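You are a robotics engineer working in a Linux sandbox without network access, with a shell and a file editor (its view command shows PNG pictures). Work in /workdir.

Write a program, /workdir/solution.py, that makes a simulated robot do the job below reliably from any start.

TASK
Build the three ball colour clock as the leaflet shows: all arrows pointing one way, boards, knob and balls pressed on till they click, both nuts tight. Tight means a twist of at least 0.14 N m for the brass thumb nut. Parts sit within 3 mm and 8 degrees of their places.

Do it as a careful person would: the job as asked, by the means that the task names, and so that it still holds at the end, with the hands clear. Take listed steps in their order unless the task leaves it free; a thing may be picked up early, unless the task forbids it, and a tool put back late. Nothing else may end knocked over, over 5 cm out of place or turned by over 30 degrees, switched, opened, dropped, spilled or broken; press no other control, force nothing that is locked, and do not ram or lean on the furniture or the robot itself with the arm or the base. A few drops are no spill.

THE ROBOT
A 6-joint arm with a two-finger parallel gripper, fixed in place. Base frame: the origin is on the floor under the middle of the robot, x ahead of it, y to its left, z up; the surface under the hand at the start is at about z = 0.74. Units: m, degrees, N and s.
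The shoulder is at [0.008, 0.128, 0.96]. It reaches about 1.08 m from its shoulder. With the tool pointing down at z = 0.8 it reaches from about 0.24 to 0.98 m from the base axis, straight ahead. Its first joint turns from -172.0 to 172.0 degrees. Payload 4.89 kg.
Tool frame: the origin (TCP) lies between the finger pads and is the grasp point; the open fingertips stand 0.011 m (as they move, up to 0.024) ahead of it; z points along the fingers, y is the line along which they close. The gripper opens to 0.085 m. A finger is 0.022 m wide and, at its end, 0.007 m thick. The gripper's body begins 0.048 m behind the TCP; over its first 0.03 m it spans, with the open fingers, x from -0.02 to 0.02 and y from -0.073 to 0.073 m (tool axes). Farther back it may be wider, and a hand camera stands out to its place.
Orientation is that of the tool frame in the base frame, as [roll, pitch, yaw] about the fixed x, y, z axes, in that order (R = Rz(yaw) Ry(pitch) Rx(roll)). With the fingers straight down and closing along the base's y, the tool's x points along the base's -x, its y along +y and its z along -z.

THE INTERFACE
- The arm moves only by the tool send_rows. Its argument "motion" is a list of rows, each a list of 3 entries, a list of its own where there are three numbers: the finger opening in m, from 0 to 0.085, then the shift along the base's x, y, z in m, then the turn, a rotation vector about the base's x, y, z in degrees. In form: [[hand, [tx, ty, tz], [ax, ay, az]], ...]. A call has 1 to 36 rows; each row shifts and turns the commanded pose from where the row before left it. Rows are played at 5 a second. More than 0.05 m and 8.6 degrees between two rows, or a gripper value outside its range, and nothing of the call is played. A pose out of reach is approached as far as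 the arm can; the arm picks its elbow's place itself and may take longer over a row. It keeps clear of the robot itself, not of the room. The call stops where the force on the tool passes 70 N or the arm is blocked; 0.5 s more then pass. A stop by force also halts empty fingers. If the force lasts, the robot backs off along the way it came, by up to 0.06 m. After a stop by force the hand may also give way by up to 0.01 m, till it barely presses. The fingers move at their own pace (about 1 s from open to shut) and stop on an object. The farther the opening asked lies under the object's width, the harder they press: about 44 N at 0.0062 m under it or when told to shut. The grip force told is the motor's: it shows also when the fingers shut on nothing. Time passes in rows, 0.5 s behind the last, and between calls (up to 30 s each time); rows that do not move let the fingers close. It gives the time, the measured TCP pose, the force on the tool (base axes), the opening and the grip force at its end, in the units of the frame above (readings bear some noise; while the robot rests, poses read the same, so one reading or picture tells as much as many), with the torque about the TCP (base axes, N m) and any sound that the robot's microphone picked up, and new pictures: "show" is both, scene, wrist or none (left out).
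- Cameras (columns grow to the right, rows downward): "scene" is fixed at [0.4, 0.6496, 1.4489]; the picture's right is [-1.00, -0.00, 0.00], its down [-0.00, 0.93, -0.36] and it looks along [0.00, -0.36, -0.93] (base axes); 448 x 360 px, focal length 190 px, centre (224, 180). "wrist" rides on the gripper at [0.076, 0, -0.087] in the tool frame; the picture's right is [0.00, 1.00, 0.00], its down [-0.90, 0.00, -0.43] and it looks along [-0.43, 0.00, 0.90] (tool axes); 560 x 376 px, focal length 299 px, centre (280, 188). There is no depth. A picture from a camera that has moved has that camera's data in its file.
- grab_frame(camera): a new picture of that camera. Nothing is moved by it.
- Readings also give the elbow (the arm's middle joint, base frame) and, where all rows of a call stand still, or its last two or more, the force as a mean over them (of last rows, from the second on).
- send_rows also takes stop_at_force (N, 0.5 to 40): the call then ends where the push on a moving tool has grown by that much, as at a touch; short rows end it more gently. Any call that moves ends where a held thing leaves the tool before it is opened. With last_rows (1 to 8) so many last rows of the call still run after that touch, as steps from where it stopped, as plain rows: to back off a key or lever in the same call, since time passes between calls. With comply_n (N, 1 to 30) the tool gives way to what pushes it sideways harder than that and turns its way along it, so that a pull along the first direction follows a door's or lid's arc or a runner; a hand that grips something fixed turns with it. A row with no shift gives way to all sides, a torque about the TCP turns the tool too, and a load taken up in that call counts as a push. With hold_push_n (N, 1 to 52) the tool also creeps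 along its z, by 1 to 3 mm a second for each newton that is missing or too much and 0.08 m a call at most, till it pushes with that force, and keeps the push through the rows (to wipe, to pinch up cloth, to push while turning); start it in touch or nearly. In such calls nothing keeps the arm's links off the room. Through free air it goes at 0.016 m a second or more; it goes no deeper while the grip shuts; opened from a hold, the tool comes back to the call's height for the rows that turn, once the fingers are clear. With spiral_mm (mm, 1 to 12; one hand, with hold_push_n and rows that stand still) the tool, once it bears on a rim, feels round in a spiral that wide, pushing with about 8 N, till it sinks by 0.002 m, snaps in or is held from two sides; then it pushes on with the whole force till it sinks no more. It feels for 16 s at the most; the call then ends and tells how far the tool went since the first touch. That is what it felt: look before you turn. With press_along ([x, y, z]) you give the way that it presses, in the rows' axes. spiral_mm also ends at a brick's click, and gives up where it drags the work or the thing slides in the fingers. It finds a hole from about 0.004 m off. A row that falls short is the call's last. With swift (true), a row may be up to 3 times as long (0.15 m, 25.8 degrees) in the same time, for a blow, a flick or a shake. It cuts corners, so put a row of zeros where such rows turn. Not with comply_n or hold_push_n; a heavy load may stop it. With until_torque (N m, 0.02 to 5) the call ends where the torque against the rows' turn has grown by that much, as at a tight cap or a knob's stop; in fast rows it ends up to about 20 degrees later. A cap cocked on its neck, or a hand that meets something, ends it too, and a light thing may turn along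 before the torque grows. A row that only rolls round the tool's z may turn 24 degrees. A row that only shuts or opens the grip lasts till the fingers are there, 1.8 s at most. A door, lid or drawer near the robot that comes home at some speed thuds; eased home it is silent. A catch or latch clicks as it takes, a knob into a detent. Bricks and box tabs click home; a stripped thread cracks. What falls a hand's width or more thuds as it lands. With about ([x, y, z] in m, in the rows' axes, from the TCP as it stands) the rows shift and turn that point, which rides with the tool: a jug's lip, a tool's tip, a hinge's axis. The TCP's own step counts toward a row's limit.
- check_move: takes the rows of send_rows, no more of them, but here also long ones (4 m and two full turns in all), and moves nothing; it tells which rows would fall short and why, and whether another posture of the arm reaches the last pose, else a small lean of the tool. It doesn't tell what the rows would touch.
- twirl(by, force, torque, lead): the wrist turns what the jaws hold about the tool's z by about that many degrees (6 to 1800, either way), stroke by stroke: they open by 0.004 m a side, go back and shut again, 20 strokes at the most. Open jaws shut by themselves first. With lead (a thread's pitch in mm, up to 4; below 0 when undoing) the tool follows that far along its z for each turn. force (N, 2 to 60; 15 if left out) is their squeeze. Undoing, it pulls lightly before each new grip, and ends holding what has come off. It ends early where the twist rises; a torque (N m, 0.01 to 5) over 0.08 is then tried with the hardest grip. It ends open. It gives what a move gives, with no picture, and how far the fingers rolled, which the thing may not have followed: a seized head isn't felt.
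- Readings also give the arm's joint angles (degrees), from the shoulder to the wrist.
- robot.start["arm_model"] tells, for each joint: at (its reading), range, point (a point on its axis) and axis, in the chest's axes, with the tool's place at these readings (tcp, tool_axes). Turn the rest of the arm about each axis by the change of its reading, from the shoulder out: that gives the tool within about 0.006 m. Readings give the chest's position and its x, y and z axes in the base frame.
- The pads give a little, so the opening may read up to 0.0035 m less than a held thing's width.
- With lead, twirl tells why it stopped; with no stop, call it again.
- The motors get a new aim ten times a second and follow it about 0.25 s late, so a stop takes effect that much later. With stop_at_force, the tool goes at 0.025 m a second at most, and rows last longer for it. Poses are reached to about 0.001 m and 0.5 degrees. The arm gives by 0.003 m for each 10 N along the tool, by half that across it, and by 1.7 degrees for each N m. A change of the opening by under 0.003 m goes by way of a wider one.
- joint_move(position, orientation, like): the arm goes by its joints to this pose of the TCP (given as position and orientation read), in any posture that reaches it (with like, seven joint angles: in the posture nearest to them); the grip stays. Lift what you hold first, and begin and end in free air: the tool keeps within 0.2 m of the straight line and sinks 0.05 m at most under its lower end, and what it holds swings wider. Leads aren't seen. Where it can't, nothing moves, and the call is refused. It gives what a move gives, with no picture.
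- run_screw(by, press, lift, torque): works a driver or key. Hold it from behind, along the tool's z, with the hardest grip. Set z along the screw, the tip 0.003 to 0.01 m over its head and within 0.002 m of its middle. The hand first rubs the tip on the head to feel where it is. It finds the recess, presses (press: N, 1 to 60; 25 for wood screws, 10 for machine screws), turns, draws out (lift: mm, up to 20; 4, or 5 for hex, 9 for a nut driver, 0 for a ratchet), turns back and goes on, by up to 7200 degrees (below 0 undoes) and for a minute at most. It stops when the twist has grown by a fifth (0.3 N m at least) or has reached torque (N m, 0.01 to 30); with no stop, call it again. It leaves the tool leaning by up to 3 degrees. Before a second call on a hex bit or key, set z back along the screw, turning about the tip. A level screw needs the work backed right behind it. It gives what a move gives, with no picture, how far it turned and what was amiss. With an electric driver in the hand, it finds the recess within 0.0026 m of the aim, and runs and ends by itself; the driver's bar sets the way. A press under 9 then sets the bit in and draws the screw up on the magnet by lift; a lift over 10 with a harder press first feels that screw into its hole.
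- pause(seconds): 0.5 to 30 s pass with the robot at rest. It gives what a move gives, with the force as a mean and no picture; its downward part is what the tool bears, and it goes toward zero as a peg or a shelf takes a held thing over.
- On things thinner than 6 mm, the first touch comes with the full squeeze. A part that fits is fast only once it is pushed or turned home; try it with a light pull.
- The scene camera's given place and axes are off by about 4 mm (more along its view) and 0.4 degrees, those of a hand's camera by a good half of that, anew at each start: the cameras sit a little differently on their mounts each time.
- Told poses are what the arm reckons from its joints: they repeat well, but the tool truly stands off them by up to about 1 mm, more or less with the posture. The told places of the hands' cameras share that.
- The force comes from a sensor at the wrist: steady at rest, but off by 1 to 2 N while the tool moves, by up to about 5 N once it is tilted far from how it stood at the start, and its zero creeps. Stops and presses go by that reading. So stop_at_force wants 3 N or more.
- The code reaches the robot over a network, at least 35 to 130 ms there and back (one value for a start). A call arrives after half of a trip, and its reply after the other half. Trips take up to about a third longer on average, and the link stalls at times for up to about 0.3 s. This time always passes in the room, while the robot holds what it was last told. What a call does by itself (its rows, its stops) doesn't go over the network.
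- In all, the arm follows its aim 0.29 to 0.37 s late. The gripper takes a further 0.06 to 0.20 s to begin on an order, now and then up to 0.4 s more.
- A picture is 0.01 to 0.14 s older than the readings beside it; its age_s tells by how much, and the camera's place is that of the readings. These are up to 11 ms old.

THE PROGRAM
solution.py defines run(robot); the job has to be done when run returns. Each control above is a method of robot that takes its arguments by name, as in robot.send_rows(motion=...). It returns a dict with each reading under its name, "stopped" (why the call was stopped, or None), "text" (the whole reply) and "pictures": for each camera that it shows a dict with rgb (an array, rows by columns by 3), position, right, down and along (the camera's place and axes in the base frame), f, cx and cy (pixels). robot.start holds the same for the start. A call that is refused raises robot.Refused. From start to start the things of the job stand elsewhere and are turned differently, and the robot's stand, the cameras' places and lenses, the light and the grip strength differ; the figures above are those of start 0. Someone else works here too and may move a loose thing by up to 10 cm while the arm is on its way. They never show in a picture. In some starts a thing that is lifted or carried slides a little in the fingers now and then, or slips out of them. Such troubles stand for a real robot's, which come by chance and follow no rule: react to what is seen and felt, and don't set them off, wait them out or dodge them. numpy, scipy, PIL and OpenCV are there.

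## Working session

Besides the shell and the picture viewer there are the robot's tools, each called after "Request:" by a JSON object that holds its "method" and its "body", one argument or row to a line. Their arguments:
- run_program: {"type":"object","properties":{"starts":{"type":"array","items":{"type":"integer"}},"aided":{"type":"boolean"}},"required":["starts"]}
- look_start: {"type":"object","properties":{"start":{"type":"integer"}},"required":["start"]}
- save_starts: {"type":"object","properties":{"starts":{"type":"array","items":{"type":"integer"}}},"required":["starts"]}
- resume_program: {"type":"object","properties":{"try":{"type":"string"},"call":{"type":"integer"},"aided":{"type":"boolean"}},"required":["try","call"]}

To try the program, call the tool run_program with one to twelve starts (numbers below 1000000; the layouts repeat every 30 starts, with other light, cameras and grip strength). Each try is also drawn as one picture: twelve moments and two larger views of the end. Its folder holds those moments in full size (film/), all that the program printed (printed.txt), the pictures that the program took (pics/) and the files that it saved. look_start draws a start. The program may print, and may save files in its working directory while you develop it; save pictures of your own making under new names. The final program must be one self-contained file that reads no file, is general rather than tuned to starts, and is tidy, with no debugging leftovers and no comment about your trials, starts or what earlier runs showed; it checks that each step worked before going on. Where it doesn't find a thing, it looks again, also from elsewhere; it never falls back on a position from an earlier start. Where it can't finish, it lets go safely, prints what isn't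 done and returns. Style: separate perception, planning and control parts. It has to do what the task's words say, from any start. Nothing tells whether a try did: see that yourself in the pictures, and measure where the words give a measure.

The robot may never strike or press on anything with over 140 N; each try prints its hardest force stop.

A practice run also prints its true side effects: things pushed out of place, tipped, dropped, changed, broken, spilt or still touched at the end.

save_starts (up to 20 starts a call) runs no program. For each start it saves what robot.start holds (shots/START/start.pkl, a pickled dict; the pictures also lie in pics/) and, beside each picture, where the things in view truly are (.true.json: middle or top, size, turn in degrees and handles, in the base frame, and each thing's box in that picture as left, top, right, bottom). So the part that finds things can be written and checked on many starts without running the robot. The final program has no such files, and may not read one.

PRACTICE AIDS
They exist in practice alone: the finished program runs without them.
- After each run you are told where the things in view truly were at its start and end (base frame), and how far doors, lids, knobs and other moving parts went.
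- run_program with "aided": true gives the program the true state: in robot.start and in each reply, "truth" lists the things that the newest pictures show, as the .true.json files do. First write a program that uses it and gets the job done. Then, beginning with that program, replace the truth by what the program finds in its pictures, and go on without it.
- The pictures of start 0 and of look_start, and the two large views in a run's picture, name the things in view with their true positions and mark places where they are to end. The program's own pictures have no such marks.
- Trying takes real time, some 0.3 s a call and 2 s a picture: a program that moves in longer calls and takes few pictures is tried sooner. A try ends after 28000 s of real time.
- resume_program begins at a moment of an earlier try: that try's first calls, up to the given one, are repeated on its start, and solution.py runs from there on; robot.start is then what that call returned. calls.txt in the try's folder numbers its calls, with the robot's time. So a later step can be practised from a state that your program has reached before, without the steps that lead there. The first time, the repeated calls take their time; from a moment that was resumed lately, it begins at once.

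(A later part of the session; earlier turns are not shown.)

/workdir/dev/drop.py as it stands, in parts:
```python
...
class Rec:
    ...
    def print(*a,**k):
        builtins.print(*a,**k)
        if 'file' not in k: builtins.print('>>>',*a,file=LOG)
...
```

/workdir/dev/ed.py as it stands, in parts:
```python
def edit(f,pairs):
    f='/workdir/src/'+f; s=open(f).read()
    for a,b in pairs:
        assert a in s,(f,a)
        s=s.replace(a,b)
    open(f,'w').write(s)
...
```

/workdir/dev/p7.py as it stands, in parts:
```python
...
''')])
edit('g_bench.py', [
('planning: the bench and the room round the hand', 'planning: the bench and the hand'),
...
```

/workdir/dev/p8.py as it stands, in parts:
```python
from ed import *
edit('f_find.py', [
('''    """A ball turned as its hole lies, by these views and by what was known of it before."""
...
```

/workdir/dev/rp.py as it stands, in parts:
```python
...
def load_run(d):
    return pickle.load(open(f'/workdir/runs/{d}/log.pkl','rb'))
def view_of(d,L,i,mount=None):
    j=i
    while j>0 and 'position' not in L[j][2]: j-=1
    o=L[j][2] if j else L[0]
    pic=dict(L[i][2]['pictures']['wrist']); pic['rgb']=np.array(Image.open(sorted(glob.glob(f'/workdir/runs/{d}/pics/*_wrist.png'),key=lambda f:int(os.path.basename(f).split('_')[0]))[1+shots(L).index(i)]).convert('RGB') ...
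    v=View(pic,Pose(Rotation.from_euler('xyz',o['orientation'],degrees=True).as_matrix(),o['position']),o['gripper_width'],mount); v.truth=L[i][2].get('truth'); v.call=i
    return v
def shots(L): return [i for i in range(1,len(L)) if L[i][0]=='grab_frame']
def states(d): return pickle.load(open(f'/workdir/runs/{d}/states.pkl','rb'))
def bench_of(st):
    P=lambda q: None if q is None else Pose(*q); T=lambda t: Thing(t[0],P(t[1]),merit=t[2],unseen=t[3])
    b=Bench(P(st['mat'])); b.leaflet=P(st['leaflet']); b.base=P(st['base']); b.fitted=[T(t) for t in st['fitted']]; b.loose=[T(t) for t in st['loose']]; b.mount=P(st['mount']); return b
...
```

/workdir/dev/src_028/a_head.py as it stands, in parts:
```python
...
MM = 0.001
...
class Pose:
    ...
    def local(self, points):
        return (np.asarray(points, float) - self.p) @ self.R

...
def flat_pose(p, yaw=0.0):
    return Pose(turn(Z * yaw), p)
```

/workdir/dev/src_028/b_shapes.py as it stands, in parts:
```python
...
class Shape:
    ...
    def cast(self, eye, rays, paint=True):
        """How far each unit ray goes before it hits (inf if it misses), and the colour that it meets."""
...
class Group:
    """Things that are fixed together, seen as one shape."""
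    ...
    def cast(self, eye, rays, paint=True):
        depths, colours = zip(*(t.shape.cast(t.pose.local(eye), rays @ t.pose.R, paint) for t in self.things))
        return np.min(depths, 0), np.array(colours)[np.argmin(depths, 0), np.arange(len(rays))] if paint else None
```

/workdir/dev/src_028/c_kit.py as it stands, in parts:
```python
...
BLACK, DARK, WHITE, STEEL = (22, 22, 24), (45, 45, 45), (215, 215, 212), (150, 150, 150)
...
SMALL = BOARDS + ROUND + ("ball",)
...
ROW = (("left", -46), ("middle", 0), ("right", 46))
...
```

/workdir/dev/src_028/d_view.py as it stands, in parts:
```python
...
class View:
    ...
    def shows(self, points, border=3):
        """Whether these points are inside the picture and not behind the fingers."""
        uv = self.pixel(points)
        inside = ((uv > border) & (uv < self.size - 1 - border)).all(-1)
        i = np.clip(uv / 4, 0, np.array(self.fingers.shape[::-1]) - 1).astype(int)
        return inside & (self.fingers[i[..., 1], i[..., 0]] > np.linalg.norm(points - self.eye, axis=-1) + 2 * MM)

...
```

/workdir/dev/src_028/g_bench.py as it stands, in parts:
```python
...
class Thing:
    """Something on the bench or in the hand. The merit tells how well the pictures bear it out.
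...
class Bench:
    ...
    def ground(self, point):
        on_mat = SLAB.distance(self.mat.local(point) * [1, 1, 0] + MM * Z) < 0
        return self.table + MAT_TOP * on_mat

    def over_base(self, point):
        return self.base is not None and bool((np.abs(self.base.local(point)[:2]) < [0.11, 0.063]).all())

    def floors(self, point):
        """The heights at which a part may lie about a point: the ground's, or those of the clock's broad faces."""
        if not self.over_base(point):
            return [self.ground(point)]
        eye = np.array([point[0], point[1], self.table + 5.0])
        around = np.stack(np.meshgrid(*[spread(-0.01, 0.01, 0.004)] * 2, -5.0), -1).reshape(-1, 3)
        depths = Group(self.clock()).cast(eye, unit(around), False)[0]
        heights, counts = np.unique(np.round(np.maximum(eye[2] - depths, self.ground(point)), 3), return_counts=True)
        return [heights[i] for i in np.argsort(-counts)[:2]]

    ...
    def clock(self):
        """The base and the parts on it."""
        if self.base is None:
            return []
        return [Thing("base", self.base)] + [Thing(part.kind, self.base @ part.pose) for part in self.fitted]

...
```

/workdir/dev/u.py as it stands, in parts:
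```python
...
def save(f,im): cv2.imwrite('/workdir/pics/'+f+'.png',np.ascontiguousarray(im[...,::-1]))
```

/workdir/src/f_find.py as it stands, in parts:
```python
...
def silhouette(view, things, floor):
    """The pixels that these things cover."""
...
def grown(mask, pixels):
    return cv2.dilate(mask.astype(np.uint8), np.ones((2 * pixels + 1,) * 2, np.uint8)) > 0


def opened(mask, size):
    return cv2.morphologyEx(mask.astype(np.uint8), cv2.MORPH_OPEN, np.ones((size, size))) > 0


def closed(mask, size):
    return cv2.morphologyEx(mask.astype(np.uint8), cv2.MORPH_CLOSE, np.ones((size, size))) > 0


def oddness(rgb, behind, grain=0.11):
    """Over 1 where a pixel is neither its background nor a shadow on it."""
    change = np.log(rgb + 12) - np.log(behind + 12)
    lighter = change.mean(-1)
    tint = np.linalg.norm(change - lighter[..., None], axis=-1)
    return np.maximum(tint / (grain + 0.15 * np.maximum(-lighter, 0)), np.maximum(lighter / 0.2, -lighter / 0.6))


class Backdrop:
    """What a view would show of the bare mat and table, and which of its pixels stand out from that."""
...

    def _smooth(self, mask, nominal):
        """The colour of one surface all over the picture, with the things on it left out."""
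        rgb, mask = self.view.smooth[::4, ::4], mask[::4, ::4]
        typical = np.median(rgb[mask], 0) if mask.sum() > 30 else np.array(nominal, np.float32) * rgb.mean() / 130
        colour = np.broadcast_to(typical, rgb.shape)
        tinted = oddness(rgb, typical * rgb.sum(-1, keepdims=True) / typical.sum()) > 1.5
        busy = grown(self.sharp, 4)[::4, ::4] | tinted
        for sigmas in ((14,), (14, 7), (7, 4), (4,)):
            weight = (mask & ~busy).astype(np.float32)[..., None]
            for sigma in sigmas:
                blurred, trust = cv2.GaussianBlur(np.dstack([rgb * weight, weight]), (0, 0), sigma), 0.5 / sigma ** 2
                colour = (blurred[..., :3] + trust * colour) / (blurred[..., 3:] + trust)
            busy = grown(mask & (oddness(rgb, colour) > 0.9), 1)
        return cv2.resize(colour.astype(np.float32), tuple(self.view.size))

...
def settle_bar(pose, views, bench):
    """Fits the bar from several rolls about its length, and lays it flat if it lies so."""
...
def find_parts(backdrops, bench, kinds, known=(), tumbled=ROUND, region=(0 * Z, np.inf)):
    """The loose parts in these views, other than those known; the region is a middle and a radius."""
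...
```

View /workdir/pics/a.png

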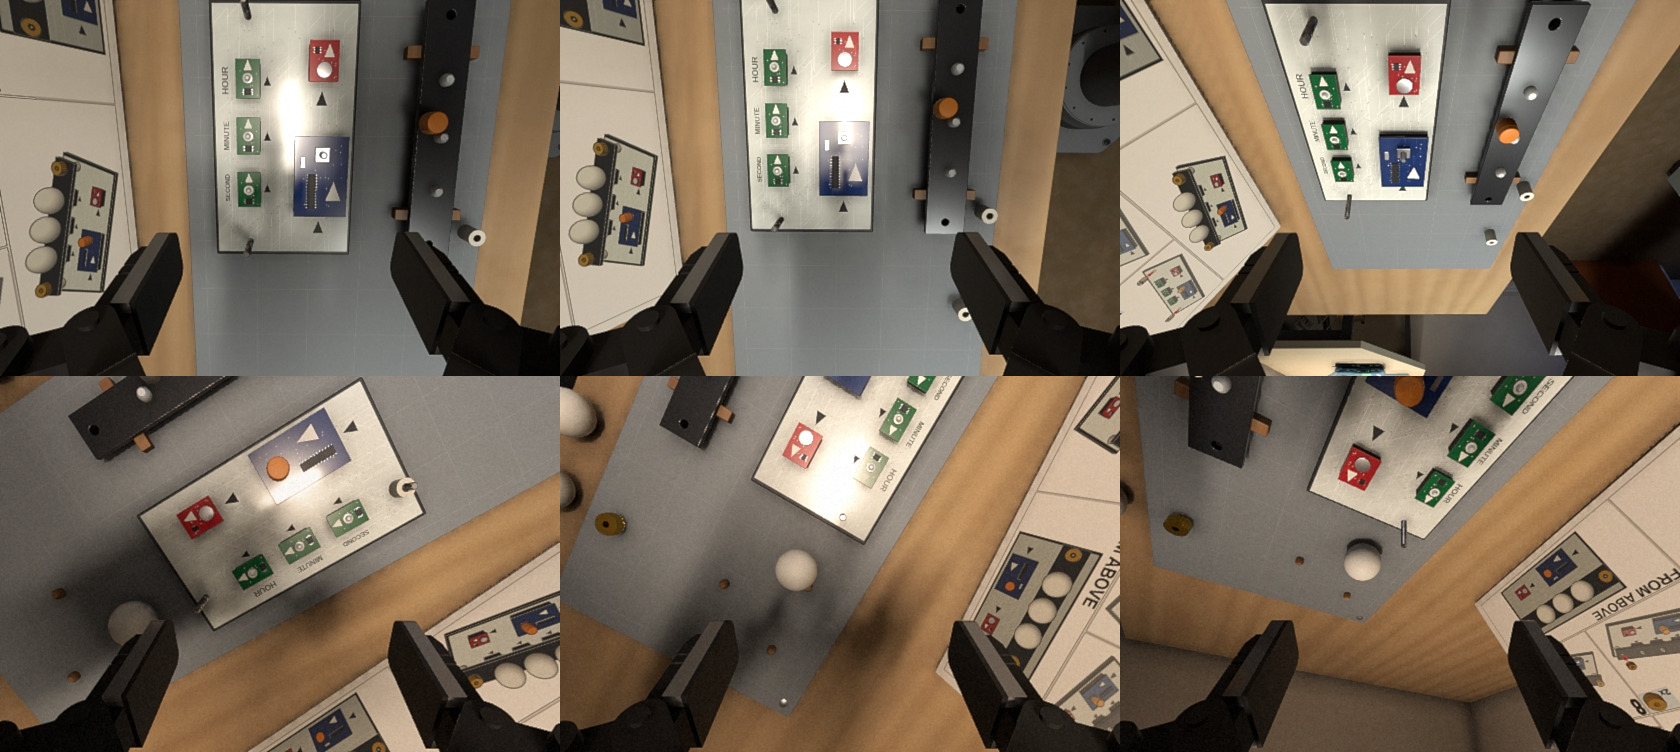

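```bash
cd /workdir; cat src/i_grasp.py src/m_hands.py
```

```text
# ======================================================================== planning: grasps and places

PITCHES = (0, -8, 8, -16, 16, -25, 25, -35, 35, -45, -55, -65)
OFFSETS = {"ball": (0,), "peg": (0,), "bar": (0, -12, 12), "blue": (0, -6, 6, -14, 14, -24, 24)}
LOWEST_TIP = {"bar": -0.003, "peg": 0.0014, "knob": 0.0035, "spacer": 0.004, "nut": 0.0035}
MOST_LEAN = {"bar": 13, "nut": 3}
MOST_OFFSET = {"bar": 0.013, "blue": 0.007, "nut": 0.0}
GRIPPED_AS = {"knob": Shape([Drum(0, 0, 17.2, 0, 14, ORANGE)], [], 1.0)}
NUT_TURN, MOST_ROLL = 200, 150


class Grasp:
    """A way to take a part: the tool's pose, the part's width between the pads, and how awkward it is."""

    def __init__(self, thing, tool, width, pitch, offset, cost):
        self.tool, self.width, self.pitch, self.offset, self.cost = tool, width, pitch, offset, cost
        self.held = thing.at(tool.inverse() @ thing.pose)
        self.opening, self.direct = width, False


def backward(tool):
    """The way out from a grasp: between straight up and back along the fingers, and square to the closing line."""
    way = Z - tool.R[:, 2]
    return unit(way - (way @ tool.R[:, 1]) * tool.R[:, 1])


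def grip_axes(thing):
    """The axes in which the fingers can take a part: they close along y, and z is its uppermost side."""
    R, axis = thing.pose.R, thing.pose.R[:, 2]
    if thing.kind in BOARDS + ("bar", "peg") and not thing.vague:
        top = np.abs(R[2]).argmax()
        up = R[:, top] * np.sign(R[2, top])
        lines = [sign * R[:, i] for i in (0, 1) if i != top and thing.shape.size[i] < WIDE for sign in (-1, 1)]
    elif thing.kind == "ball" or abs(axis[2]) > 0.55:
        up = Z if thing.kind == "ball" else axis * np.sign(axis[2])
        lines = [turn(up * a) @ level(heading(axis) + 90) for a in range(0, 360, 15)]
    else:
        up = unit(Z - axis[2] * axis)
        lines = [turn(up * a) @ axis for a in range(0, 360, 90)]
    return [Pose(np.column_stack([np.cross(line, up), line, up]), thing.middle) for line in lines]


def pad_contact(thing, axes):
    """In these axes: a part's width, the height of its foot, and the points of it that a pad can touch."""
    skin = axes.local(thing.pose(thing.shape.skin))
    low, high = np.maximum(skin.min(0), -0.04), np.minimum(skin.max(0), 0.04)
    plane = np.stack(np.meshgrid(spread(low[0], high[0], MM), high[1] + 0.003, spread(low[2], high[2], MM / 2)), -1)
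    plane = plane.reshape(-1, 3)
    away = thing.shape.distance(thing.pose.local(axes(plane)))
    return 2 * (high[1] + 0.003 - away.min()), low[2], plane[away < away.min() + 0.15 * MM] * [1, 0, 1]


def grasps(thing, handle=None):
    """All the ways to take a part, or a handle on it, if nothing else were there; the handiest first."""
    if handle is None:
        handle = thing if thing.vague else Thing(thing.kind, thing.pose, GRIPPED_AS.get(thing.kind))
    found = []
    offsets = OFFSETS.get(handle.kind, (0, -3, 3, -6, 6, -9, 9))
    spare = LOWEST_TIP.get(handle.kind, 0.002) if handle.pose.tilt < 60 else 0.0016
    for axes in grip_axes(handle):
        width, foot, contact = pad_contact(handle, axes)
        centre, lowest, options = contact.mean(0), foot + spare, []
        for pitch in PITCHES:
            R, sin = hand(0, pitch), abs(np.sin(np.radians(pitch)))
            tip = centre + R[:, 2] * min(0.009, (lowest - centre[2]) * R[2, 2] + 0.006 * sin)
            tip[2] = max(tip[2], lowest + 0.011 * sin)
            for offset, higher in itertools.product(offsets, (0, 1.5, 3, 4.5, 6)):
                place = tip + np.array([offset, 0, higher]) * MM
                on_pad = (contact - place) @ R
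                covered = ((np.abs(on_pad[:, 0]) < 0.0095) & (on_pad[:, 2] < -0.001)).sum()
                options.append((covered, pitch, offset * MM, higher, Pose(R, place - R[:, 2] * fingertip(width))))
        most = max(option[0] for option in options)
        for covered, pitch, offset, higher, tool in options:
            if covered >= most * (0.95 if thing.kind == "ball" else 0.3):
                tool = axes @ tool
                cost = (3 * (1 - covered / most) + 0.1 * higher + 5 * abs(offset) / min(0.05, thing.shape.size[0])
                        + angle(tool.R[:, 2], -Z) / 40 + abs(tool.R[2, 1]) + abs(pitch) / 40)
                found.append(Grasp(thing, tool, width, pitch, offset, cost))
    return sorted(found, key=lambda grasp: grasp.cost)


def disorder(thing):
    """How far a part still has to be turned over, in degrees; for a ball with a lost hole, to bring that in sight."""
    if thing.unseen is not None:
        return float(np.degrees(np.arccos(np.clip(thing.unseen @ thing.pose.R[2], -1, 1))).mean())
    return min(thing.pose.tilt, 180 - thing.pose.tilt) if thing.kind == "spacer" else thing.pose.tilt


def upright_in(held, more=0.0):
    """Whether a held part can be brought upright with the fingers leaning no more than its seat allows."""
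    lean = angle(held.pose.R[:, 2], -Z)
    lean = min(lean, 180 - lean) if held.kind == "spacer" else lean
    return lean < MOST_LEAN.get(held.kind, 27) + more and held.unseen is None


class Planner:
    """Chooses how to take a part, and how to hold the hand where it is seated or put down."""

    def __init__(self, ways):
        self.ways, self.bench, self.reach = ways, ways.bench, ways.reach

    def plan(self, thing, step, now):
        """A grasp that serves for the step, if there is one; else one for putting the part down in a better way.

        Only of a ball that has settled on its hole is it known well enough where that is.
        """
        options, around, spots = grasps(thing), self.bench.near(thing.middle, 0.3), self.free_spots(thing)
        ready = step and (thing.kind != "ball" or thing.pose.tilt < 1)
        for direct, limit in ((True, 6.0 if ready else 0.0), (False, 30.0)):
            best = None
            if thing.kind == "bar" and not direct:
                options = grasps(thing, Thing("peg", thing.pose))
            for grasp in itertools.takewhile(lambda g: g.cost < limit, options):
                if direct and (abs(grasp.offset) > MOST_OFFSET.get(thing.kind, 0.0035) or not upright_in(grasp.held)):
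                    continue
                cost = grasp.cost + abs(wrap(hand_parts(grasp.tool.R)[0] - hand_parts(now.R)[0])) / 600
                cost += self.squeeze_in(grasp, thing, around, limit - cost)
                if cost < limit:
                    after = (self.seating(grasp.held, grasp.width, step) if direct
                             else self.parking(grasp.held, grasp.width, grasp.pitch, spots, limit - cost))
                    if after and cost + after[0] < limit:
                        best, limit, grasp.direct = grasp, cost + after[0], direct
            if best:
                return best
        return None

    def squeeze_in(self, grasp, thing, around, budget):
        """Sets how wide the fingers come to a grasp; gives how awkward that is, inf if there is no room."""
        tool = grasp.tool
        if budget <= 0 or not self.ways.reaches(tool, 0.004) or self.ways.shuns(tool):
            return np.inf
        others = [t for t in around if t is not thing]
        if self.ways.room([tool], grasp.width, others) < MM or not self.can_rise(tool):
            return np.inf
        sideways = [level(heading(tool.R[:, 1]) + a) for a in range(0, 360, 90)]
        for margin, slop, cost in ((0.006, 0.003, 0.0), (0.004, 0.002, 0.4), (0.003, 0.001, 1.2), (0.002, 0.0, 2.5)):
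            grasp.opening = min(WIDE, grasp.width + 2 * margin)
            way_in = [tool.shifted(d * backward(tool)) for d in (0, 0.006, 0.015, 0.03, 0.05)]
            astray = [tool.shifted(slop * way) for way in sideways]
            closing = np.linspace(grasp.opening, grasp.width, 5)[:-1]
            if cost < budget and all(self.ways.room(astray, opening, others) > MM for opening in closing) \
                    and self.ways.room(way_in, grasp.opening, around) > MM:
                return cost
        return np.inf

    def can_rise(self, tool):
        return self.ways.reaches(tool.shifted(0.065 * Z), 0.004)

    def can_release(self, tool, width, things, margin=0.8 * MM):
        return (self.ways.reaches(tool, 0.004) and self.can_rise(tool)
                and min(self.ways.room([tool], width + more, things) for more in (0, 0.008)) > margin)

    def seating(self, held, width, step, margin=0.8 * MM):
        """How awkward it is to seat a held part, and its best turn in the seat; None if it can't be done so."""
        seat = self.bench.seat(step)
        spins = (0,) if held.kind in BOARDS else (0, 180) if held.kind == "bar" else range(0, 360, 15)
        if not upright_in(held, 4):
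            return None
        over, found = Pose().turned(turn(180 * X * (held.pose.R[2, 2] > 0)), held.shape.middle), []
        for spin in spins:
            stance = flat_pose([0, 0, 0], spin) @ over
            tool = seat @ stance @ held.pose.inverse()
            cost = angle(tool.R[:, 2], -Z) / 25 + 2 * gap(tool(LENS.p), self.bench.base.p) + 4 * abs(tool.R[2, 1])
            found.append((cost + self.ways.shuns(tool.shifted(step.entry * Z)), stance, tool))
        around = self.bench.near(seat.p, 0.3)
        for cost, stance, tool in sorted(found, key=lambda f: f[0]):
            if self.can_release(tool, width, around, margin) and (held.kind != "nut" or self.can_screw(tool)):
                return cost, stance
        return None

    def can_screw(self, tool):
        return self.reach.solve(tool)[0][5] < MOST_ROLL - NUT_TURN

    def free_spots(self, thing):
        """Places on the mat with room to put a part down and take it again, each with how awkward it is."""
        grid = np.stack(np.meshgrid(np.arange(-0.27, 0.28, 0.015), np.arange(-0.11, 0.11, 0.015), MAT_TOP), -1)
        grid = grid.reshape(-1, 3)
        others = [t for t in self.bench.things() if t is not thing and t.kind != "mat"] + [self.bench.fittings()]
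        points = self.bench.mat(grid)
        clear = np.min([t.shape.distance(t.pose.local(points)) for t in others], 0) - thing.shape.size[0] / 2
        inset = ([0.32, 0.14] - np.abs(grid[:, :2])).min(1) - min(0.04, thing.shape.size[0] / 2)
        cost = (np.maximum(0.05 - clear, 0) + np.maximum(0.035 - inset, 0)) * 40 + np.linalg.norm(points[:, :2], axis=1)
        spots = []
        for i in np.argsort(cost):
            if (clear[i] > 0.004 or thing.kind == "bar") and all(gap(points[i], p) > 0.04 for _, p in spots):
                spots.append((cost[i] - cost.min(), points[i]))
        return spots[:40 if thing.kind == "bar" else 10]

    def parking(self, held, width, pitch, spots, budget=np.inf):
        """How awkward it is to put a held part down on the mat, turned as near upright as may be, and the tool's
        pose there; None if there is no room. If the fingers stand out under the part, it has to drop that far."""
        found, away = [], self.bench.mat.R[:, 1]
        for leaning in PITCHES:
            pose = Pose(hand(0, leaning), self.bench.table * Z)
            part = held.at(pose @ held.pose)
            foot = part.pose(held.shape.skin)[:, 2].min() - self.bench.table
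            drop = max(0.0, foot + MM - self.ways.height(pose, width))
            left, askew = disorder(part), held.kind != "ball" and (leaning - pitch) % 90 != 0
            on_end = abs(part.pose.R[2, 0]) * (held.kind in BOARDS)
            own = left / 8 + abs(leaning) / 50 + 6 * on_end + 30 * askew + (2 + 2 * drop / MM) * (drop > 0)
            for yaw in range(0, 360, 30) if own < budget else ():
                R = hand(self.bench.mat.yaw + yaw, leaning)
                top_away = (1 + R @ held.pose.R[:, 2] @ away) / 2 * (left > 20 and held.unseen is None)
                found += [(own + top_away + cost, R, point + drop * Z) for cost, point in spots]
        for cost, R, point in sorted(found, key=lambda f: f[0]):
            if cost >= budget:
                break
            part = lying(held.kind, R @ held.pose.R, point, point[2])
            tool = Pose(R, part.p - R @ held.pose.p)
            if self.ways.reaches(tool, 0.03) and not self.ways.shuns(tool):
                around = self.bench.near(point, 0.3)
                beside = [t for t in around if t.kind != "mat"] + [self.bench.fittings()]
                if self.bench.distance(part(held.shape.skin), beside).min() > 0.004 \
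                        and self.can_release(tool, width, around, 0.5 * MM) and self.can_right(held.at(part), beside):
                    return cost, tool
        return None

    def can_right(self, thing, beside):
        """Whether the hand can come to a part that lies on its side in the way that it needs to stand it up."""
        if not 45 < thing.pose.tilt < 135 or thing.unseen is not None:
            return True
        tool = Pose(hand(heading(-thing.pose.R[:, 2]), 25), thing.middle + 0.02 * Z)
        opening = min(WIDE, thing.shape.size[0] + 0.012)
        return self.ways.reaches(tool) and self.ways.room([tool], opening, beside) > 0.002


# ======================================================================== control: handling parts

TOUCH = 5.0
PRESSES = (11, 18, 28)
TWISTS = (0.21, 0.21, 0.19, 0.175, 0.175, 0.16)
NUT_IN_HAND = Thing("nut", Pose(HAND_DOWN, (fingertip(0.021) + LOWEST_TIP["nut"]) * Z))


class Hands:
    """Takes, carries, seats and tightens parts. grasp is the way in which the last part was taken."""

    def __init__(self, arm, eyes, planner):
        self.arm, self.eyes, self.planner = arm, eyes, planner
        self.ways, self.bench, self.grasp = planner.ways, planner.bench, None

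    def go(self, pose):
        arm = self.arm
        route = self.ways.route(arm.pose, pose, arm.width, arm.held)
        if not route:
            raise Trouble("there is no way to get there")
        arm.follow(route, 0.03 if arm.held else 0.04)

    def pick(self, thing, grasp):
        """Takes a part, after a last look at it, and lifts it clear."""
        arm, back = self.arm, backward(grasp.tool)
        arm.set_fingers(grasp.opening)
        self.go(grasp.tool.shifted(0.04 * back))
        last = fit(thing.shape, thing.pose, [arm.look()], [1.5, 1.5, 0.2, 0.2, 0.2, 1.5], (3, 2, 1.5))
        log("  last look", departure(last.pose, thing.pose), round(last.support, 2), last.count)  #D
        in_sight = last.count > 25 and not thing.vague
        if in_sight and last.support < 0.3:
            raise Trouble("the part is no longer there")
        tool = last.pose @ grasp.held.pose.inverse() if in_sight and last.support > 0.45 else grasp.tool
        arm.align(tool.shifted(0.03 * back))
        arm.follow([tool.shifted(0.008 * back)], 0.003, stop_at_force=6)
        arm.follow([tool], 0.0015, stop_at_force=6)
        short = arm.pose.local(tool.p) * [1, 0, 1]
        arm.set_fingers(0.0)
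        self.grasp = grasp
        if thing.vague:
            grasp.width = max(arm.width, 0.014)
        log("  gripped", round(arm.width * 1000, 1), round(grasp.width * 1000, 1), arm.reply["finger_force"], arm.reply["ft_force"], short * 1000)  #D
        if not -0.0065 < arm.width - grasp.width < 0.0025:
            arm.balked.append(tool)
            self.release()
            raise Trouble("the fingers didn't close on the part")
        arm.held = grasp.held.at(grasp.held.pose.shifted(short))
        self.bench.loose.remove(thing)
        arm.follow([arm.pose.shifted(0.012 * Z)], 0.004)
        arm.rise(0.035 * back)
        view = self.check_hold(grasp.direct)
        if thing.kind in BOARDS and grasp.direct and is_reversed(view, arm.held):
            arm.held = arm.held.at(arm.held.pose @ flat_pose([0, 0, 0], 180))
            raise Trouble("the arrow doesn't point as it seemed to")

    def holds(self):
        return self.arm.held is not None and self.arm.width > self.grasp.width - 0.008

    def check_hold(self, strict=True):
        """Looks how the part sits in the fingers now; gives the view."""
        arm = self.arm
        if not self.holds():
            raise Trouble("the part slipped out of the fingers")
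        view = arm.look()
        pose, support = find_held(view, arm.held)
        log("  held", departure(pose, arm.held.pose), round(support, 2), reversed_support(view, arm.held.at(pose)), "w", arm.width * 1000, against_truth(arm, arm.held.at(arm.pose @ pose)))  #D
        if support > 0.35 and not arm.held.vague:
            arm.held = arm.held.at(pose)
        elif support < 0.28 and strict:
            raise Trouble("the part has shifted in the fingers")
        return view

    def release(self):
        """Opens the fingers a little, draws them clear, and opens them wide."""
        self.arm.set_fingers(max(self.arm.width, self.grasp.width) + 0.007)
        self.arm.held = None
        self.withdraw()

    def withdraw(self):
        arm = self.arm
        arm.rise(0.045 * backward(arm.pose))
        if self.ways.room([arm.pose], WIDE) < 0.005:
            arm.rise(0.03 * Z)
        arm.set_fingers(WIDE)

    def park(self):
        """Puts the held part down on the mat, as near upright as may be, and elsewhere if something is in the way."""
        arm, grasp, spots = self.arm, self.grasp, self.planner.free_spots(self.arm.held)
        for last in (False, True):
            found = self.planner.parking(arm.held, grasp.width, grasp.pitch, spots)
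            if not found:
                raise Trouble("there is no room to put the part down")
            log("  park", round(found[0], 1), self.bench.mat.local(found[1].p), np.round(hand_parts(found[1].R)[1]), "tilt", (found[1] @ arm.held.pose).tilt)  #D
            self.go(found[1].shifted(0.04 * Z))
            self.check_hold(False)
            lowest = self.ways.height(arm.pose, arm.width, arm.held) - MAT_TOP
            if not arm.push(lowest - 0.006, TOUCH, 0.003):
                arm.push(0.009, 3.5, 0.0007)
            elif not last:
                spots = [spot for spot in spots if gap(spot[1], arm.part().middle) > 0.05] or spots
                arm.rise(0.04 * Z)
                continue
            break
        self.bench.loose.append(arm.part())
        self.release()

    def hover(self, step, stance, height):
        """The tool's pose with the held part this high over its seat."""
        return (self.bench.seat(step) @ stance).shifted(height * Z) @ self.arm.held.pose.inverse()

    def height(self, step):
        """How high the held part is over its seat."""
        return self.arm.part().middle[2] - self.bench.seat(step)(self.arm.held.shape.middle)[2]

    def aim(self, step):
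        """Brings the held part just over its seat, by a look at both; gives its turn in the seat."""
        arm = self.arm
        for _ in range(3):
            seating = self.planner.seating(arm.held, self.grasp.width, step, -0.5 * MM)
            if not seating:
                raise Trouble("the part can't be seated as it sits in the fingers")
            stance, before = seating[1], arm.held
            self.go(self.hover(step, stance, step.entry + 0.012))
            if not self.eyes.track([self.check_hold()], [arm.part()]):
                self.eyes.regain_base()
            elif max(np.divide(before.pose.apart(arm.held.pose), (0.003, 5))) < 1:
                arm.align(self.hover(step, stance, step.entry + 0.004))
                return stance
        raise Trouble("the part doesn't stay over its seat")

    def enter(self, step):
        """Lowers the held part till it has gone onto its host, not just on top of it; gives its turn in the seat."""
        arm, clicks = self.arm, self.arm.clicks
        for feel in (0, 0) if step.kind == "ball" else (0, 0, 3, 5):
            stance = self.aim(step)
            arm.push(step.entry + 0.006, TOUCH)
            log("  touch", round(self.height(step) * 1000, 1), "entry", step.entry * 1000, arm.reply["ft_force"])  #D
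            if feel and arm.clicks == clicks and self.height(step) > step.caught:
                arm.send([arm.row()] * 2, hold_push_n=8, spiral_mm=feel)
                log("  spiral", round(self.height(step) * 1000, 1), arm.text.split("\n")[-2:])  #D
            height = self.height(step)
            unthreaded = step.kind == "nut" and height < 0.0015
            if self.holds() and (arm.clicks > clicks or height < step.caught) and not unthreaded:
                return stance
            arm.rise((0.01 + max(0.0, step.entry - height)) * Z)
            if unthreaded:
                raise Trouble("the nut doesn't meet its thread")
        if step.kind == "ball":
            arm.held.unseen = DIRECTIONS[DIRECTIONS[:, 2] < -0.2]
        raise Trouble("the part doesn't go on")

    def press(self, clicks):
        """Presses down harder and harder till there is one more click; tells whether it came."""
        for force in PRESSES:
            if self.arm.clicks == clicks:
                self.arm.push(0.008 + force * 0.0005, force)
                log("  press", force, self.arm.reply["ft_force"], self.arm.stopped[:20])  #D
        return self.arm.clicks > clicks

    def fasten(self, step, clicks):
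        """Presses or screws the held part home and lets it go; tells whether it was felt or heard to be fast."""
        if step.kind == "nut":
            fast = self.screw(step)
        elif step.clicks:
            fast = self.press(clicks)
        else:
            fast = True
            if self.height(step) > 0.0015:
                self.arm.push(self.height(step) + 0.005, 9)
        self.release()
        return fast

    def refasten(self, step, thing):
        """Tries again to get a part home that stands on its seat; tells whether it was felt or heard to be fast."""
        if step.kind != "nut":
            return self.thumb(thing) or not step.clicks
        self.surround(step, thing.pose.p[2] - self.bench.seat(step).p[2], NUT_TURN)
        self.arm.set_fingers(0.0)
        self.arm.held = NUT_IN_HAND
        return self.fasten(step, self.arm.clicks)

    def thumb(self, thing):
        """Presses on a part, or on the higher end of the bar, with the shut fingertips; tells whether it clicked."""
        arm, clicks = self.arm, self.arm.clicks
        end = 0.07 * np.sign(thing.pose.R[2, 0]) * (thing.kind == "bar")
        top = thing.pose(thing.shape.middle + end * X) + Z * thing.shape.size[2] / 2
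        arm.set_fingers(0.0)
        for yaw in (90, -90, 0, 180):
            over = Pose(hand(self.bench.base.yaw + yaw), top + (0.008 + fingertip(0.0)) * Z)
            if self.ways.reaches(over) and self.ways.room([over], 0.0) > 0.002:
                self.go(over)
                arm.push(0.03, TOUCH)
                self.press(clicks)
                arm.rise(0.045 * Z)
                break
        arm.set_fingers(WIDE)
        return arm.clicks > clicks

    def surround(self, step, height, sweep):
        """Sets the open fingers round a nut this high on its stud, with the wrist free to turn on by sweep."""
        arm = self.arm
        tool = Pose(hand(hand_parts(arm.pose.R)[0]), self.bench.seat(step).p + (height + NUT_IN_HAND.pose.p[2]) * Z)
        tool = tool.turned(turn(max(0.0, arm.reach.solve(tool)[0][5] + sweep - MOST_ROLL) * Z))
        away = arm.opening == WIDE
        arm.set_fingers(self.grasp.width + 0.007)
        arm.held = None
        if away:
            self.go(tool.shifted(0.02 * Z))
        arm.follow([Pose(tool.R, [*tool.p[:2], arm.pose.p[2]])])
        arm.align(tool)

    def screw(self, step):
        """Starts the held nut on its thread, runs it down and tightens it; tells whether it is tight."""
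        arm = self.arm
        if self.height(step) > 0.003:
            axis = [float(a) for a in arm.part().middle - arm.pose.p]
            arm.send([arm.row(spin=-8 * Z)] * (NUT_TURN // 8), hold_push_n=4, about=axis)
        log("  started", self.height(step) * 1000, arm.reply["ft_force"], arm.torque)  #D
        self.surround(step, self.height(step), 100)
        for _ in range(4):
            arm.call("twirl", by=1000, force=15, torque=0.12, lead=1.0)
            log("  twirl", round(arm.pose.p[2] * 1000, 1), arm.width, arm.reply["joint angles"][-1], arm.text.split("\n")[-3:])  #D
            if arm.stopped or arm.width < self.grasp.width:
                break
        return "twist" in arm.stopped and self.tighten(step)

    def tighten(self, step):
        """Turns a nut that is down with the hardest grip, till the wrist has twice felt enough twist."""
        arm, reached = self.arm, 0
        for twist in TWISTS:
            self.surround(step, 0.0, 50)
            zero = arm.torque[2]
            arm.set_fingers(0.0)
            start = arm.pose  #D
            already = float(np.clip(arm.torque[2] - zero, -0.08, 0.02))
            arm.send([arm.row(spin=-Z)] * 36, until_torque=twist - already)
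            reached += "torque" in arm.stopped
            log("  tighten", twist, already, "torque" in arm.stopped, round(start.apart(arm.pose)[1], 1), arm.torque, arm.reply["finger_force"])  #D
            if reached == 2:
                break
        return reached > 0
```

```bash
cd /workdir/dev; export OMP_NUM_THREADS=1; python3 - <<'E'
from rp import *
for s in (154,166):
    d='029_start%d'%s; st=states(d)
    print(s,len(st))
    for k in (-7,-3,-1):
        b=bench_of(st[k]); print(' call',st[k]['call'],'leaflet',b.mat.local(b.leaflet.p).round(3),round(b.leaflet.yaw-b.mat.yaw))
        print('   ',[(t.kind,round(float(t.merit),2),b.mat.local(t.middle).round(2).tolist()) for t in b.loose])
E
cd ..; grep -n ">>>" runs/029_start154/log.txt | cut -c1-170;  grep -n ">>>" runs/029_start166/log.txt | cut -c1-170; cat src/h_kin.py | sed -n '/^class Ways/,$p'
```

```text
154 15
 call 278 leaflet [0.023 0.186 0.002] 6
    [('bar', 0.71, [0.0, -0.11, 0.02]), ('ball', 0.52, [0.29, 0.26, 0.02]), ('ball', 0.63, [0.18, -0.17, 0.02]), ('ball', 0.53, [0.27, 0.07, 0.03]), ('nut', 0.79, [0.3, -0.13, 0.02]), ('nut', 0.81, [0.31, -0.07, 0.02]), ('spacer', 0.69, [-0.29, 0.13, 0.02]), ('knob', 0.62, [-0.26, -0.17, 0.01]), ('spacer', 0.43, [-0.09, -0.08, 0.02])]
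 call 750 leaflet [0.023 0.186 0.002] 6
    [('bar', 0.76, [0.0, -0.11, 0.02]), ('ball', 0.72, [0.29, 0.26, 0.02]), ('ball', 0.7, [0.27, 0.07, 0.03]), ('nut', 0.86, [0.31, -0.07, 0.01]), ('ball', 0.68, [0.18, -0.17, 0.02]), ('nut', 0.84, [0.3, -0.13, 0.01]), ('spacer', 0.7, [-0.29, 0.13, 0.02]), ('spacer', 0.65, [-0.25, -0.17, 0.01])]
 call 1130 leaflet [0.023 0.186 0.002] 6
    [('bar', 0.66, [0.0, -0.11, 0.02]), ('spacer', 0.67, [-0.25, -0.17, 0.01]), ('spacer', 0.77, [-0.29, 0.13, 0.02]), ('ball', 0.66, [0.18, -0.17, 0.02]), ('ball', 0.65, [0.27, 0.07, 0.03]), ('nut', 0.86, [0.3, -0.13, 0.01]), ('nut', 0.87, [0.31, -0.06, 0.01]), ('ball', 0.48, [0.29, 0.27, 0.02]), ('nut', 0.38, [0.24, 0.23, 0.01]), ('spacer', 0.49, [-0.12, 0.17, 0.01]), ('nut', 0.45, [-0.15, 0.15, 0.01]), ('nut', 0.5, [-0.08, 0.17, 0.01]), ('nut', 0.45, [-0.05, 0.17, 0.01]), ('nut', 0.33, [0.23, 0.28, 0.01]), ('nut', 0.31, [0.23, 0.39, 0.01]), ('nut', 0.38, [0.25, 0.22, 0.01]), ('nut', 0.54, [0.24, 0.24, 0.01])]
166 28
 call 811 leaflet [-0.044  0.24   0.002] -5
    [('ball', 0.46, [0.28, 0.11, 0.03]), ('ball', 0.57, [0.49, 0.43, 0.02])]
 call 811 leaflet [-0.044  0.24   0.002] -5
    [('ball', 0.46, [0.28, 0.11, 0.03]), ('ball', 0.57, [0.49, 0.43, 0.02])]
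 call 811 leaflet [-0.044  0.24   0.002] -5
    [('ball', 0.46, [0.28, 0.11, 0.03]), ('ball', 0.57, [0.49, 0.43, 0.02])]
41:>>> left green board: the part is no longer there
51:>>> left green board: the part slipped out of the fingers
101:>>> knob: the part slipped out of the fingers
177:>>> knob: no knob is to be found
198:>>> knob: the arm stopped on its way: out of reach
224:>>> knob: no knob is to be found
248:>>> knob: the arm stopped on its way: out of reach
292:>>> knob: no knob is to be found
361:>>> knob: there is no place to look from
363:>>> knob: there is no place to look from
364:>>> Not done: knob, left spacer, right spacer, bar, left nut, right nut, left ball, middle ball, right ball
365:>>> cpu 852 calls 1131
62:>>> right green board: the part slipped out of the fingers
86:>>> knob: the part slipped out of the fingers
98:>>> knob: the part is no longer there
125:>>> left spacer: the part slipped out of the fingers
178:>>> left nut: the part slipped out of the fingers
189:>>> left nut: the part slipped out of the fingers
273:>>> middle ball: the part slipped out of the fingers
291:>>> right ball: there is no place to look from
293:>>> right ball: there is no place to look from
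295:>>> right ball: there is no place to look from
297:>>> right ball: there is no place to look from
299:>>> right ball: there is no place to look from
301:>>> right ball: there is no place to look from
303:>>> right ball: there is no place to look from
305:>>> right ball: there is no place to look from
306:>>> Not done: right ball
307:>>> cpu 169 calls 812
class Ways:
    """Finds poses and ways that the arm reaches with room to spare. balked lists poses that have given trouble."""

    def __init__(self, bench, reach, balked=()):
        self.bench, self.reach, self.balked = bench, reach, balked

    def shuns(self, pose):
        return any(max(np.divide(pose.apart(bad), (0.045, 12))) < 1 for bad in self.balked)

    def room(self, poses, opening, things=None):
        """The least distance between the hand and the things on the bench at these poses."""
        middles, radii = hand_balls(round(opening, 4))
        things = self.bench.things() if things is None else things
        return (self.bench.distance(stacked(poses, middles), things) - radii).min()

    def height(self, pose, opening, load=None):
        """How far the hand, and the thing that it holds, are over the table."""
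        middles, radii = hand_balls(round(opening, 4))
        lowest = (pose(middles)[:, 2] - radii).min()
        if load is not None:
            lowest = min(lowest, pose(load.pose(load.shape.skin))[:, 2].min())
        return lowest - self.bench.table

    def reaches(self, pose, spare=0.012):
        """Whether the arm gets there, with its wrist clear of the wall and the leaflet."""
        wrist = self.reach.solve(pose)[2]
        return self.reach.allows(pose, spare) and self.bench.distance(wrist, self.bench.fixtures()).min() > 0.066

    def free(self, poses, opening, load, margin):
        """Whether the hand, and the thing that it holds, keep that far from all else at these poses."""
        if self.room(poses, opening) < margin:
            return False
        if load is None:
            return True
        return self.bench.distance(stacked(poses, load.pose(load.shape.skin)), self.bench.things()).min() > margin

    def hop(self, start, end, opening, load):
        """The corners of the lowest way up, across and down."""
        lowest = min(start.p[2], end.p[2])
        if gap(start.p, end.p) > 0.02 or start.apart(end)[1] > 10:
            short = [pose.p[2] + HEADROOM - self.height(pose, opening, load) for pose in (start, end)]
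            lowest = max(lowest, *short)
        for z in np.arange(lowest, 1.12, 0.01):
            corners = [start] + [pose.shifted(max(0.0, z - pose.p[2]) * Z) for pose in (start, end)] + [end]
            across = self.reach.path(*corners[1:3])
            if self.free(across, opening, load, 0.009):
                return corners[1:] if all(self.reaches(pose, 0.002) for pose in across[2:]) else None
        return None

    def route(self, start, end, opening, load=None):
        """The corners of a way from start to end, by a place over the mat if need be; None if there is none."""
        direct = self.hop(start, end, opening, load)
        if direct:
            return direct
        for z, y, pose in itertools.product((0.87, 0.95, 1.04), (-0.03, -0.12, 0.05), (start, end)):
            via = Pose(hand(hand_parts(pose.R)[0]), self.bench.mat([0, y, z - self.bench.table]))
            first = self.hop(start, via, opening, load)
            second = first and self.hop(via, end, opening, load)
            if second:
                return first + second
        return None

    def viewpoints(self, point, distance, now, opening, earlier, slant, apart):
        """Poses from which the hand's camera sees a point well, and from another side than these earlier eyes."""
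        found = []
        facing = hand_parts(now.R)[0]
        for yaw, pitch, longer in itertools.product(range(0, 360, 30), (-30, -15, 0, 15, 25), (1.0, 1.25, 1.6)):
            R = hand(self.bench.mat.yaw + yaw, pitch)
            pose = Pose(R, point - R @ LENS(unit([0, -0.17, 1]) * distance * longer))
            back = pose(LENS.p) - point
            alike = sum(max(0.0, apart - angle(back, eye - point)) for eye in earlier)
            cost = abs(angle(back, Z) - slant) / 20 + 4 * (longer - 1) + alike / 8
            found.append((cost + abs(wrap(self.bench.mat.yaw + yaw - facing)) / 180, pose))
        for _, pose in sorted(found, key=lambda f: f[0]):
            sight = point + np.linspace(0.25, 1, 12)[:, None] * (pose(LENS.p) - point)
            if self.reaches(pose) and self.room([pose], opening) > 0.02 and self.height(pose, opening) > HEADROOM \
                    and self.bench.distance(sight, self.bench.fixtures()).min() > 0.005 and not self.shuns(pose):
                yield pose
```

```bash
cd /workdir; cp -r src dev/src_029; sed -n 1,40p src/a_head.py; grep -n "class Trouble" -B2 -A4 src/*.py; cat > dev/p9.py <<'E'
from ed import *
edit('g_bench.py',[
('''        """The heights at which a part may lie about a point: the ground's, or those of the clock's broad faces."""
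        if not self.over_base(point):
            return [self.ground(point)]
''','''        """The heights at which a part may lie about a point: the ground's, the clock's or the loose bar's."""
        bar = [t for t in self.loose if t.kind == "bar" and (np.abs(t.pose.local(point)[:2]) < [0.108, 0.019]).all()]
        beneath = self.clock() * self.over_base(point) + bar
        if not beneath:
            return [self.ground(point)]
'''),
('Group(self.clock()).cast(eye','Group(beneath).cast(eye')])
edit('f_find.py',[
('''    def _smooth(self, mask, nominal):''','''    def discount(self, bar):
        """Lets only those pixels of a loose bar stand out that are neither its dark plate nor its pegs."""
        view = self.view
        whole = silhouette(view, [bar], 0)
        pegs = silhouette(view, [Thing("peg", bar.pose @ flat_pose([x * MM, 0, 0])) for _, x in ROW], 0)
        plate = ~grown(~whole | pegs, 3)
        lighter = oddness(view.smooth, self._smooth(plate, BLACK)) > 2.5
        self.odd = self.odd & ~grown(whole, 3) | closed(opened(self.odd & plate & lighter, 3), 9)

    def _smooth(self, mask, nominal):''')])
E
cd dev; cat ed.py; python3 p9.py; export OMP_NUM_THREADS=1; cat > q3.py <<'E'
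from rp import *
ims=[]
for s,a,kind in ((165,194,'knob'),(156,470,'spacer')):
    d='029_start%d'%s; L=load_run(d); b=bench_of(states(d)[-1])
    bar=[t for t in b.loose if t.kind=='bar'][0]
    vs=[view_of(d,L,i,b.mount) for i in [i for i in shots(L) if i>=a][:14]]
    vs=[v for v in vs if v.shows(bar.middle,60)][:3]
    print(s,[v.call for v in vs])
    bar.pose=settle_bar(bar.pose,vs,b).pose
    bs=[Backdrop(v,b) for v in vs]
    for k in bs: k.discount(bar)
    others=[t for t in b.loose if t is not bar]
    for kk in ('knob','spacer','nut','green'):
        f=find_parts(bs,b,[kk],others,SMALL,(bar.middle,0.13))
        print(kk,[(t.kind,round(t.merit,2),round(t.pose.tilt),b.mat.local(t.middle).round(3)) for t in f])
    row=[]
    for k in bs:
        im=k.view.rgb.astype(np.uint8).copy(); im[k.odd&~(cv2.erode(k.odd.astype(np.uint8),None)>0)]=(255,0,255); row.append(im)
    while len(row)<3: row.append(row[0]*0)
    ims.append(np.hstack(row))
Image.fromarray(np.vstack(ims)).save('/workdir/pics/a.png')
E
rm -f ../pics/a.png; python3 q3.py
```

```text
"""Builds the three ball colour clock with a one-armed robot.

After some geometry come the kit's drawing, perception, planning, control and the job itself.
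Lengths are in metres and angles in degrees, except in the drawings, which are in millimetres.
"""
import functools
import itertools

import cv2
import numpy as np
from scipy import ndimage
from scipy.spatial.transform import Rotation

MM = 0.001
X, Y, Z = np.eye(3)


# ======================================================================== geometry

def unit(v):
    v = np.asarray(v, float)
    return v / np.sqrt(np.einsum("...i,...i", v, v) + 1e-24)[..., None]


def turn(vector):
    """The rotation matrix of a rotation vector in degrees."""
    return Rotation.from_rotvec(np.asarray(vector, float), degrees=True).as_matrix()


def turn_vector(R):
    return Rotation.from_matrix(R).as_rotvec(degrees=True)


def turn_between(a, b):
    """The shortest rotation that takes direction a to direction b."""
    axis = np.cross(a, b)
    if np.linalg.norm(axis) < 1e-9:
        axis = np.cross(a, X if abs(a[0]) < 0.9 else Y)
    return turn(unit(axis) * angle(a, b))

src/k_arm.py-1-# ======================================================================== control: the arm
src/k_arm.py-2-
src/k_arm.py:3:class Trouble(Exception):
src/k_arm.py-4-    """A step has not gone as planned; it may be tried again."""
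src/k_arm.py-5-
src/k_arm.py-6-
src/k_arm.py-7-class Arm:
def edit(f,pairs):
    f='/workdir/src/'+f; s=open(f).read()
    for a,b in pairs:
        assert a in s,(f,a)
        s=s.replace(a,b)
    open(f,'w').write(s)
def block(f,a,b,new):
    f='/workdir/src/'+f; s=open(f).read(); i=s.index(a); j=s.index(b,i) if b else len(s)
    open(f,'w').write(s[:i]+new+s[j:])
165 [200, 202, 204]
knob [('knob', np.float64(0.84), 2, array([ 0.012, -0.071,  0.032]))]
spacer [('spacer', np.float64(0.38), 5, array([-0.104, -0.13 ,  0.007])), ('spacer', np.float64(0.31), 132, array([-0.101, -0.075,  0.018]))]
nut [('nut', np.float64(0.33), 18, array([ 0.013, -0.071,  0.031]))]
green [('green', np.float64(0.33), 173, array([-0.097, -0.072,  0.016]))]
156 [470, 480, 490]
knob [('knob', np.float64(0.36), 149, array([ 0.035, -0.091,  0.035]))]
spacer [('spacer', np.float64(0.61), 0, array([ 0.032, -0.094,  0.032]))]
nut []
green []
```

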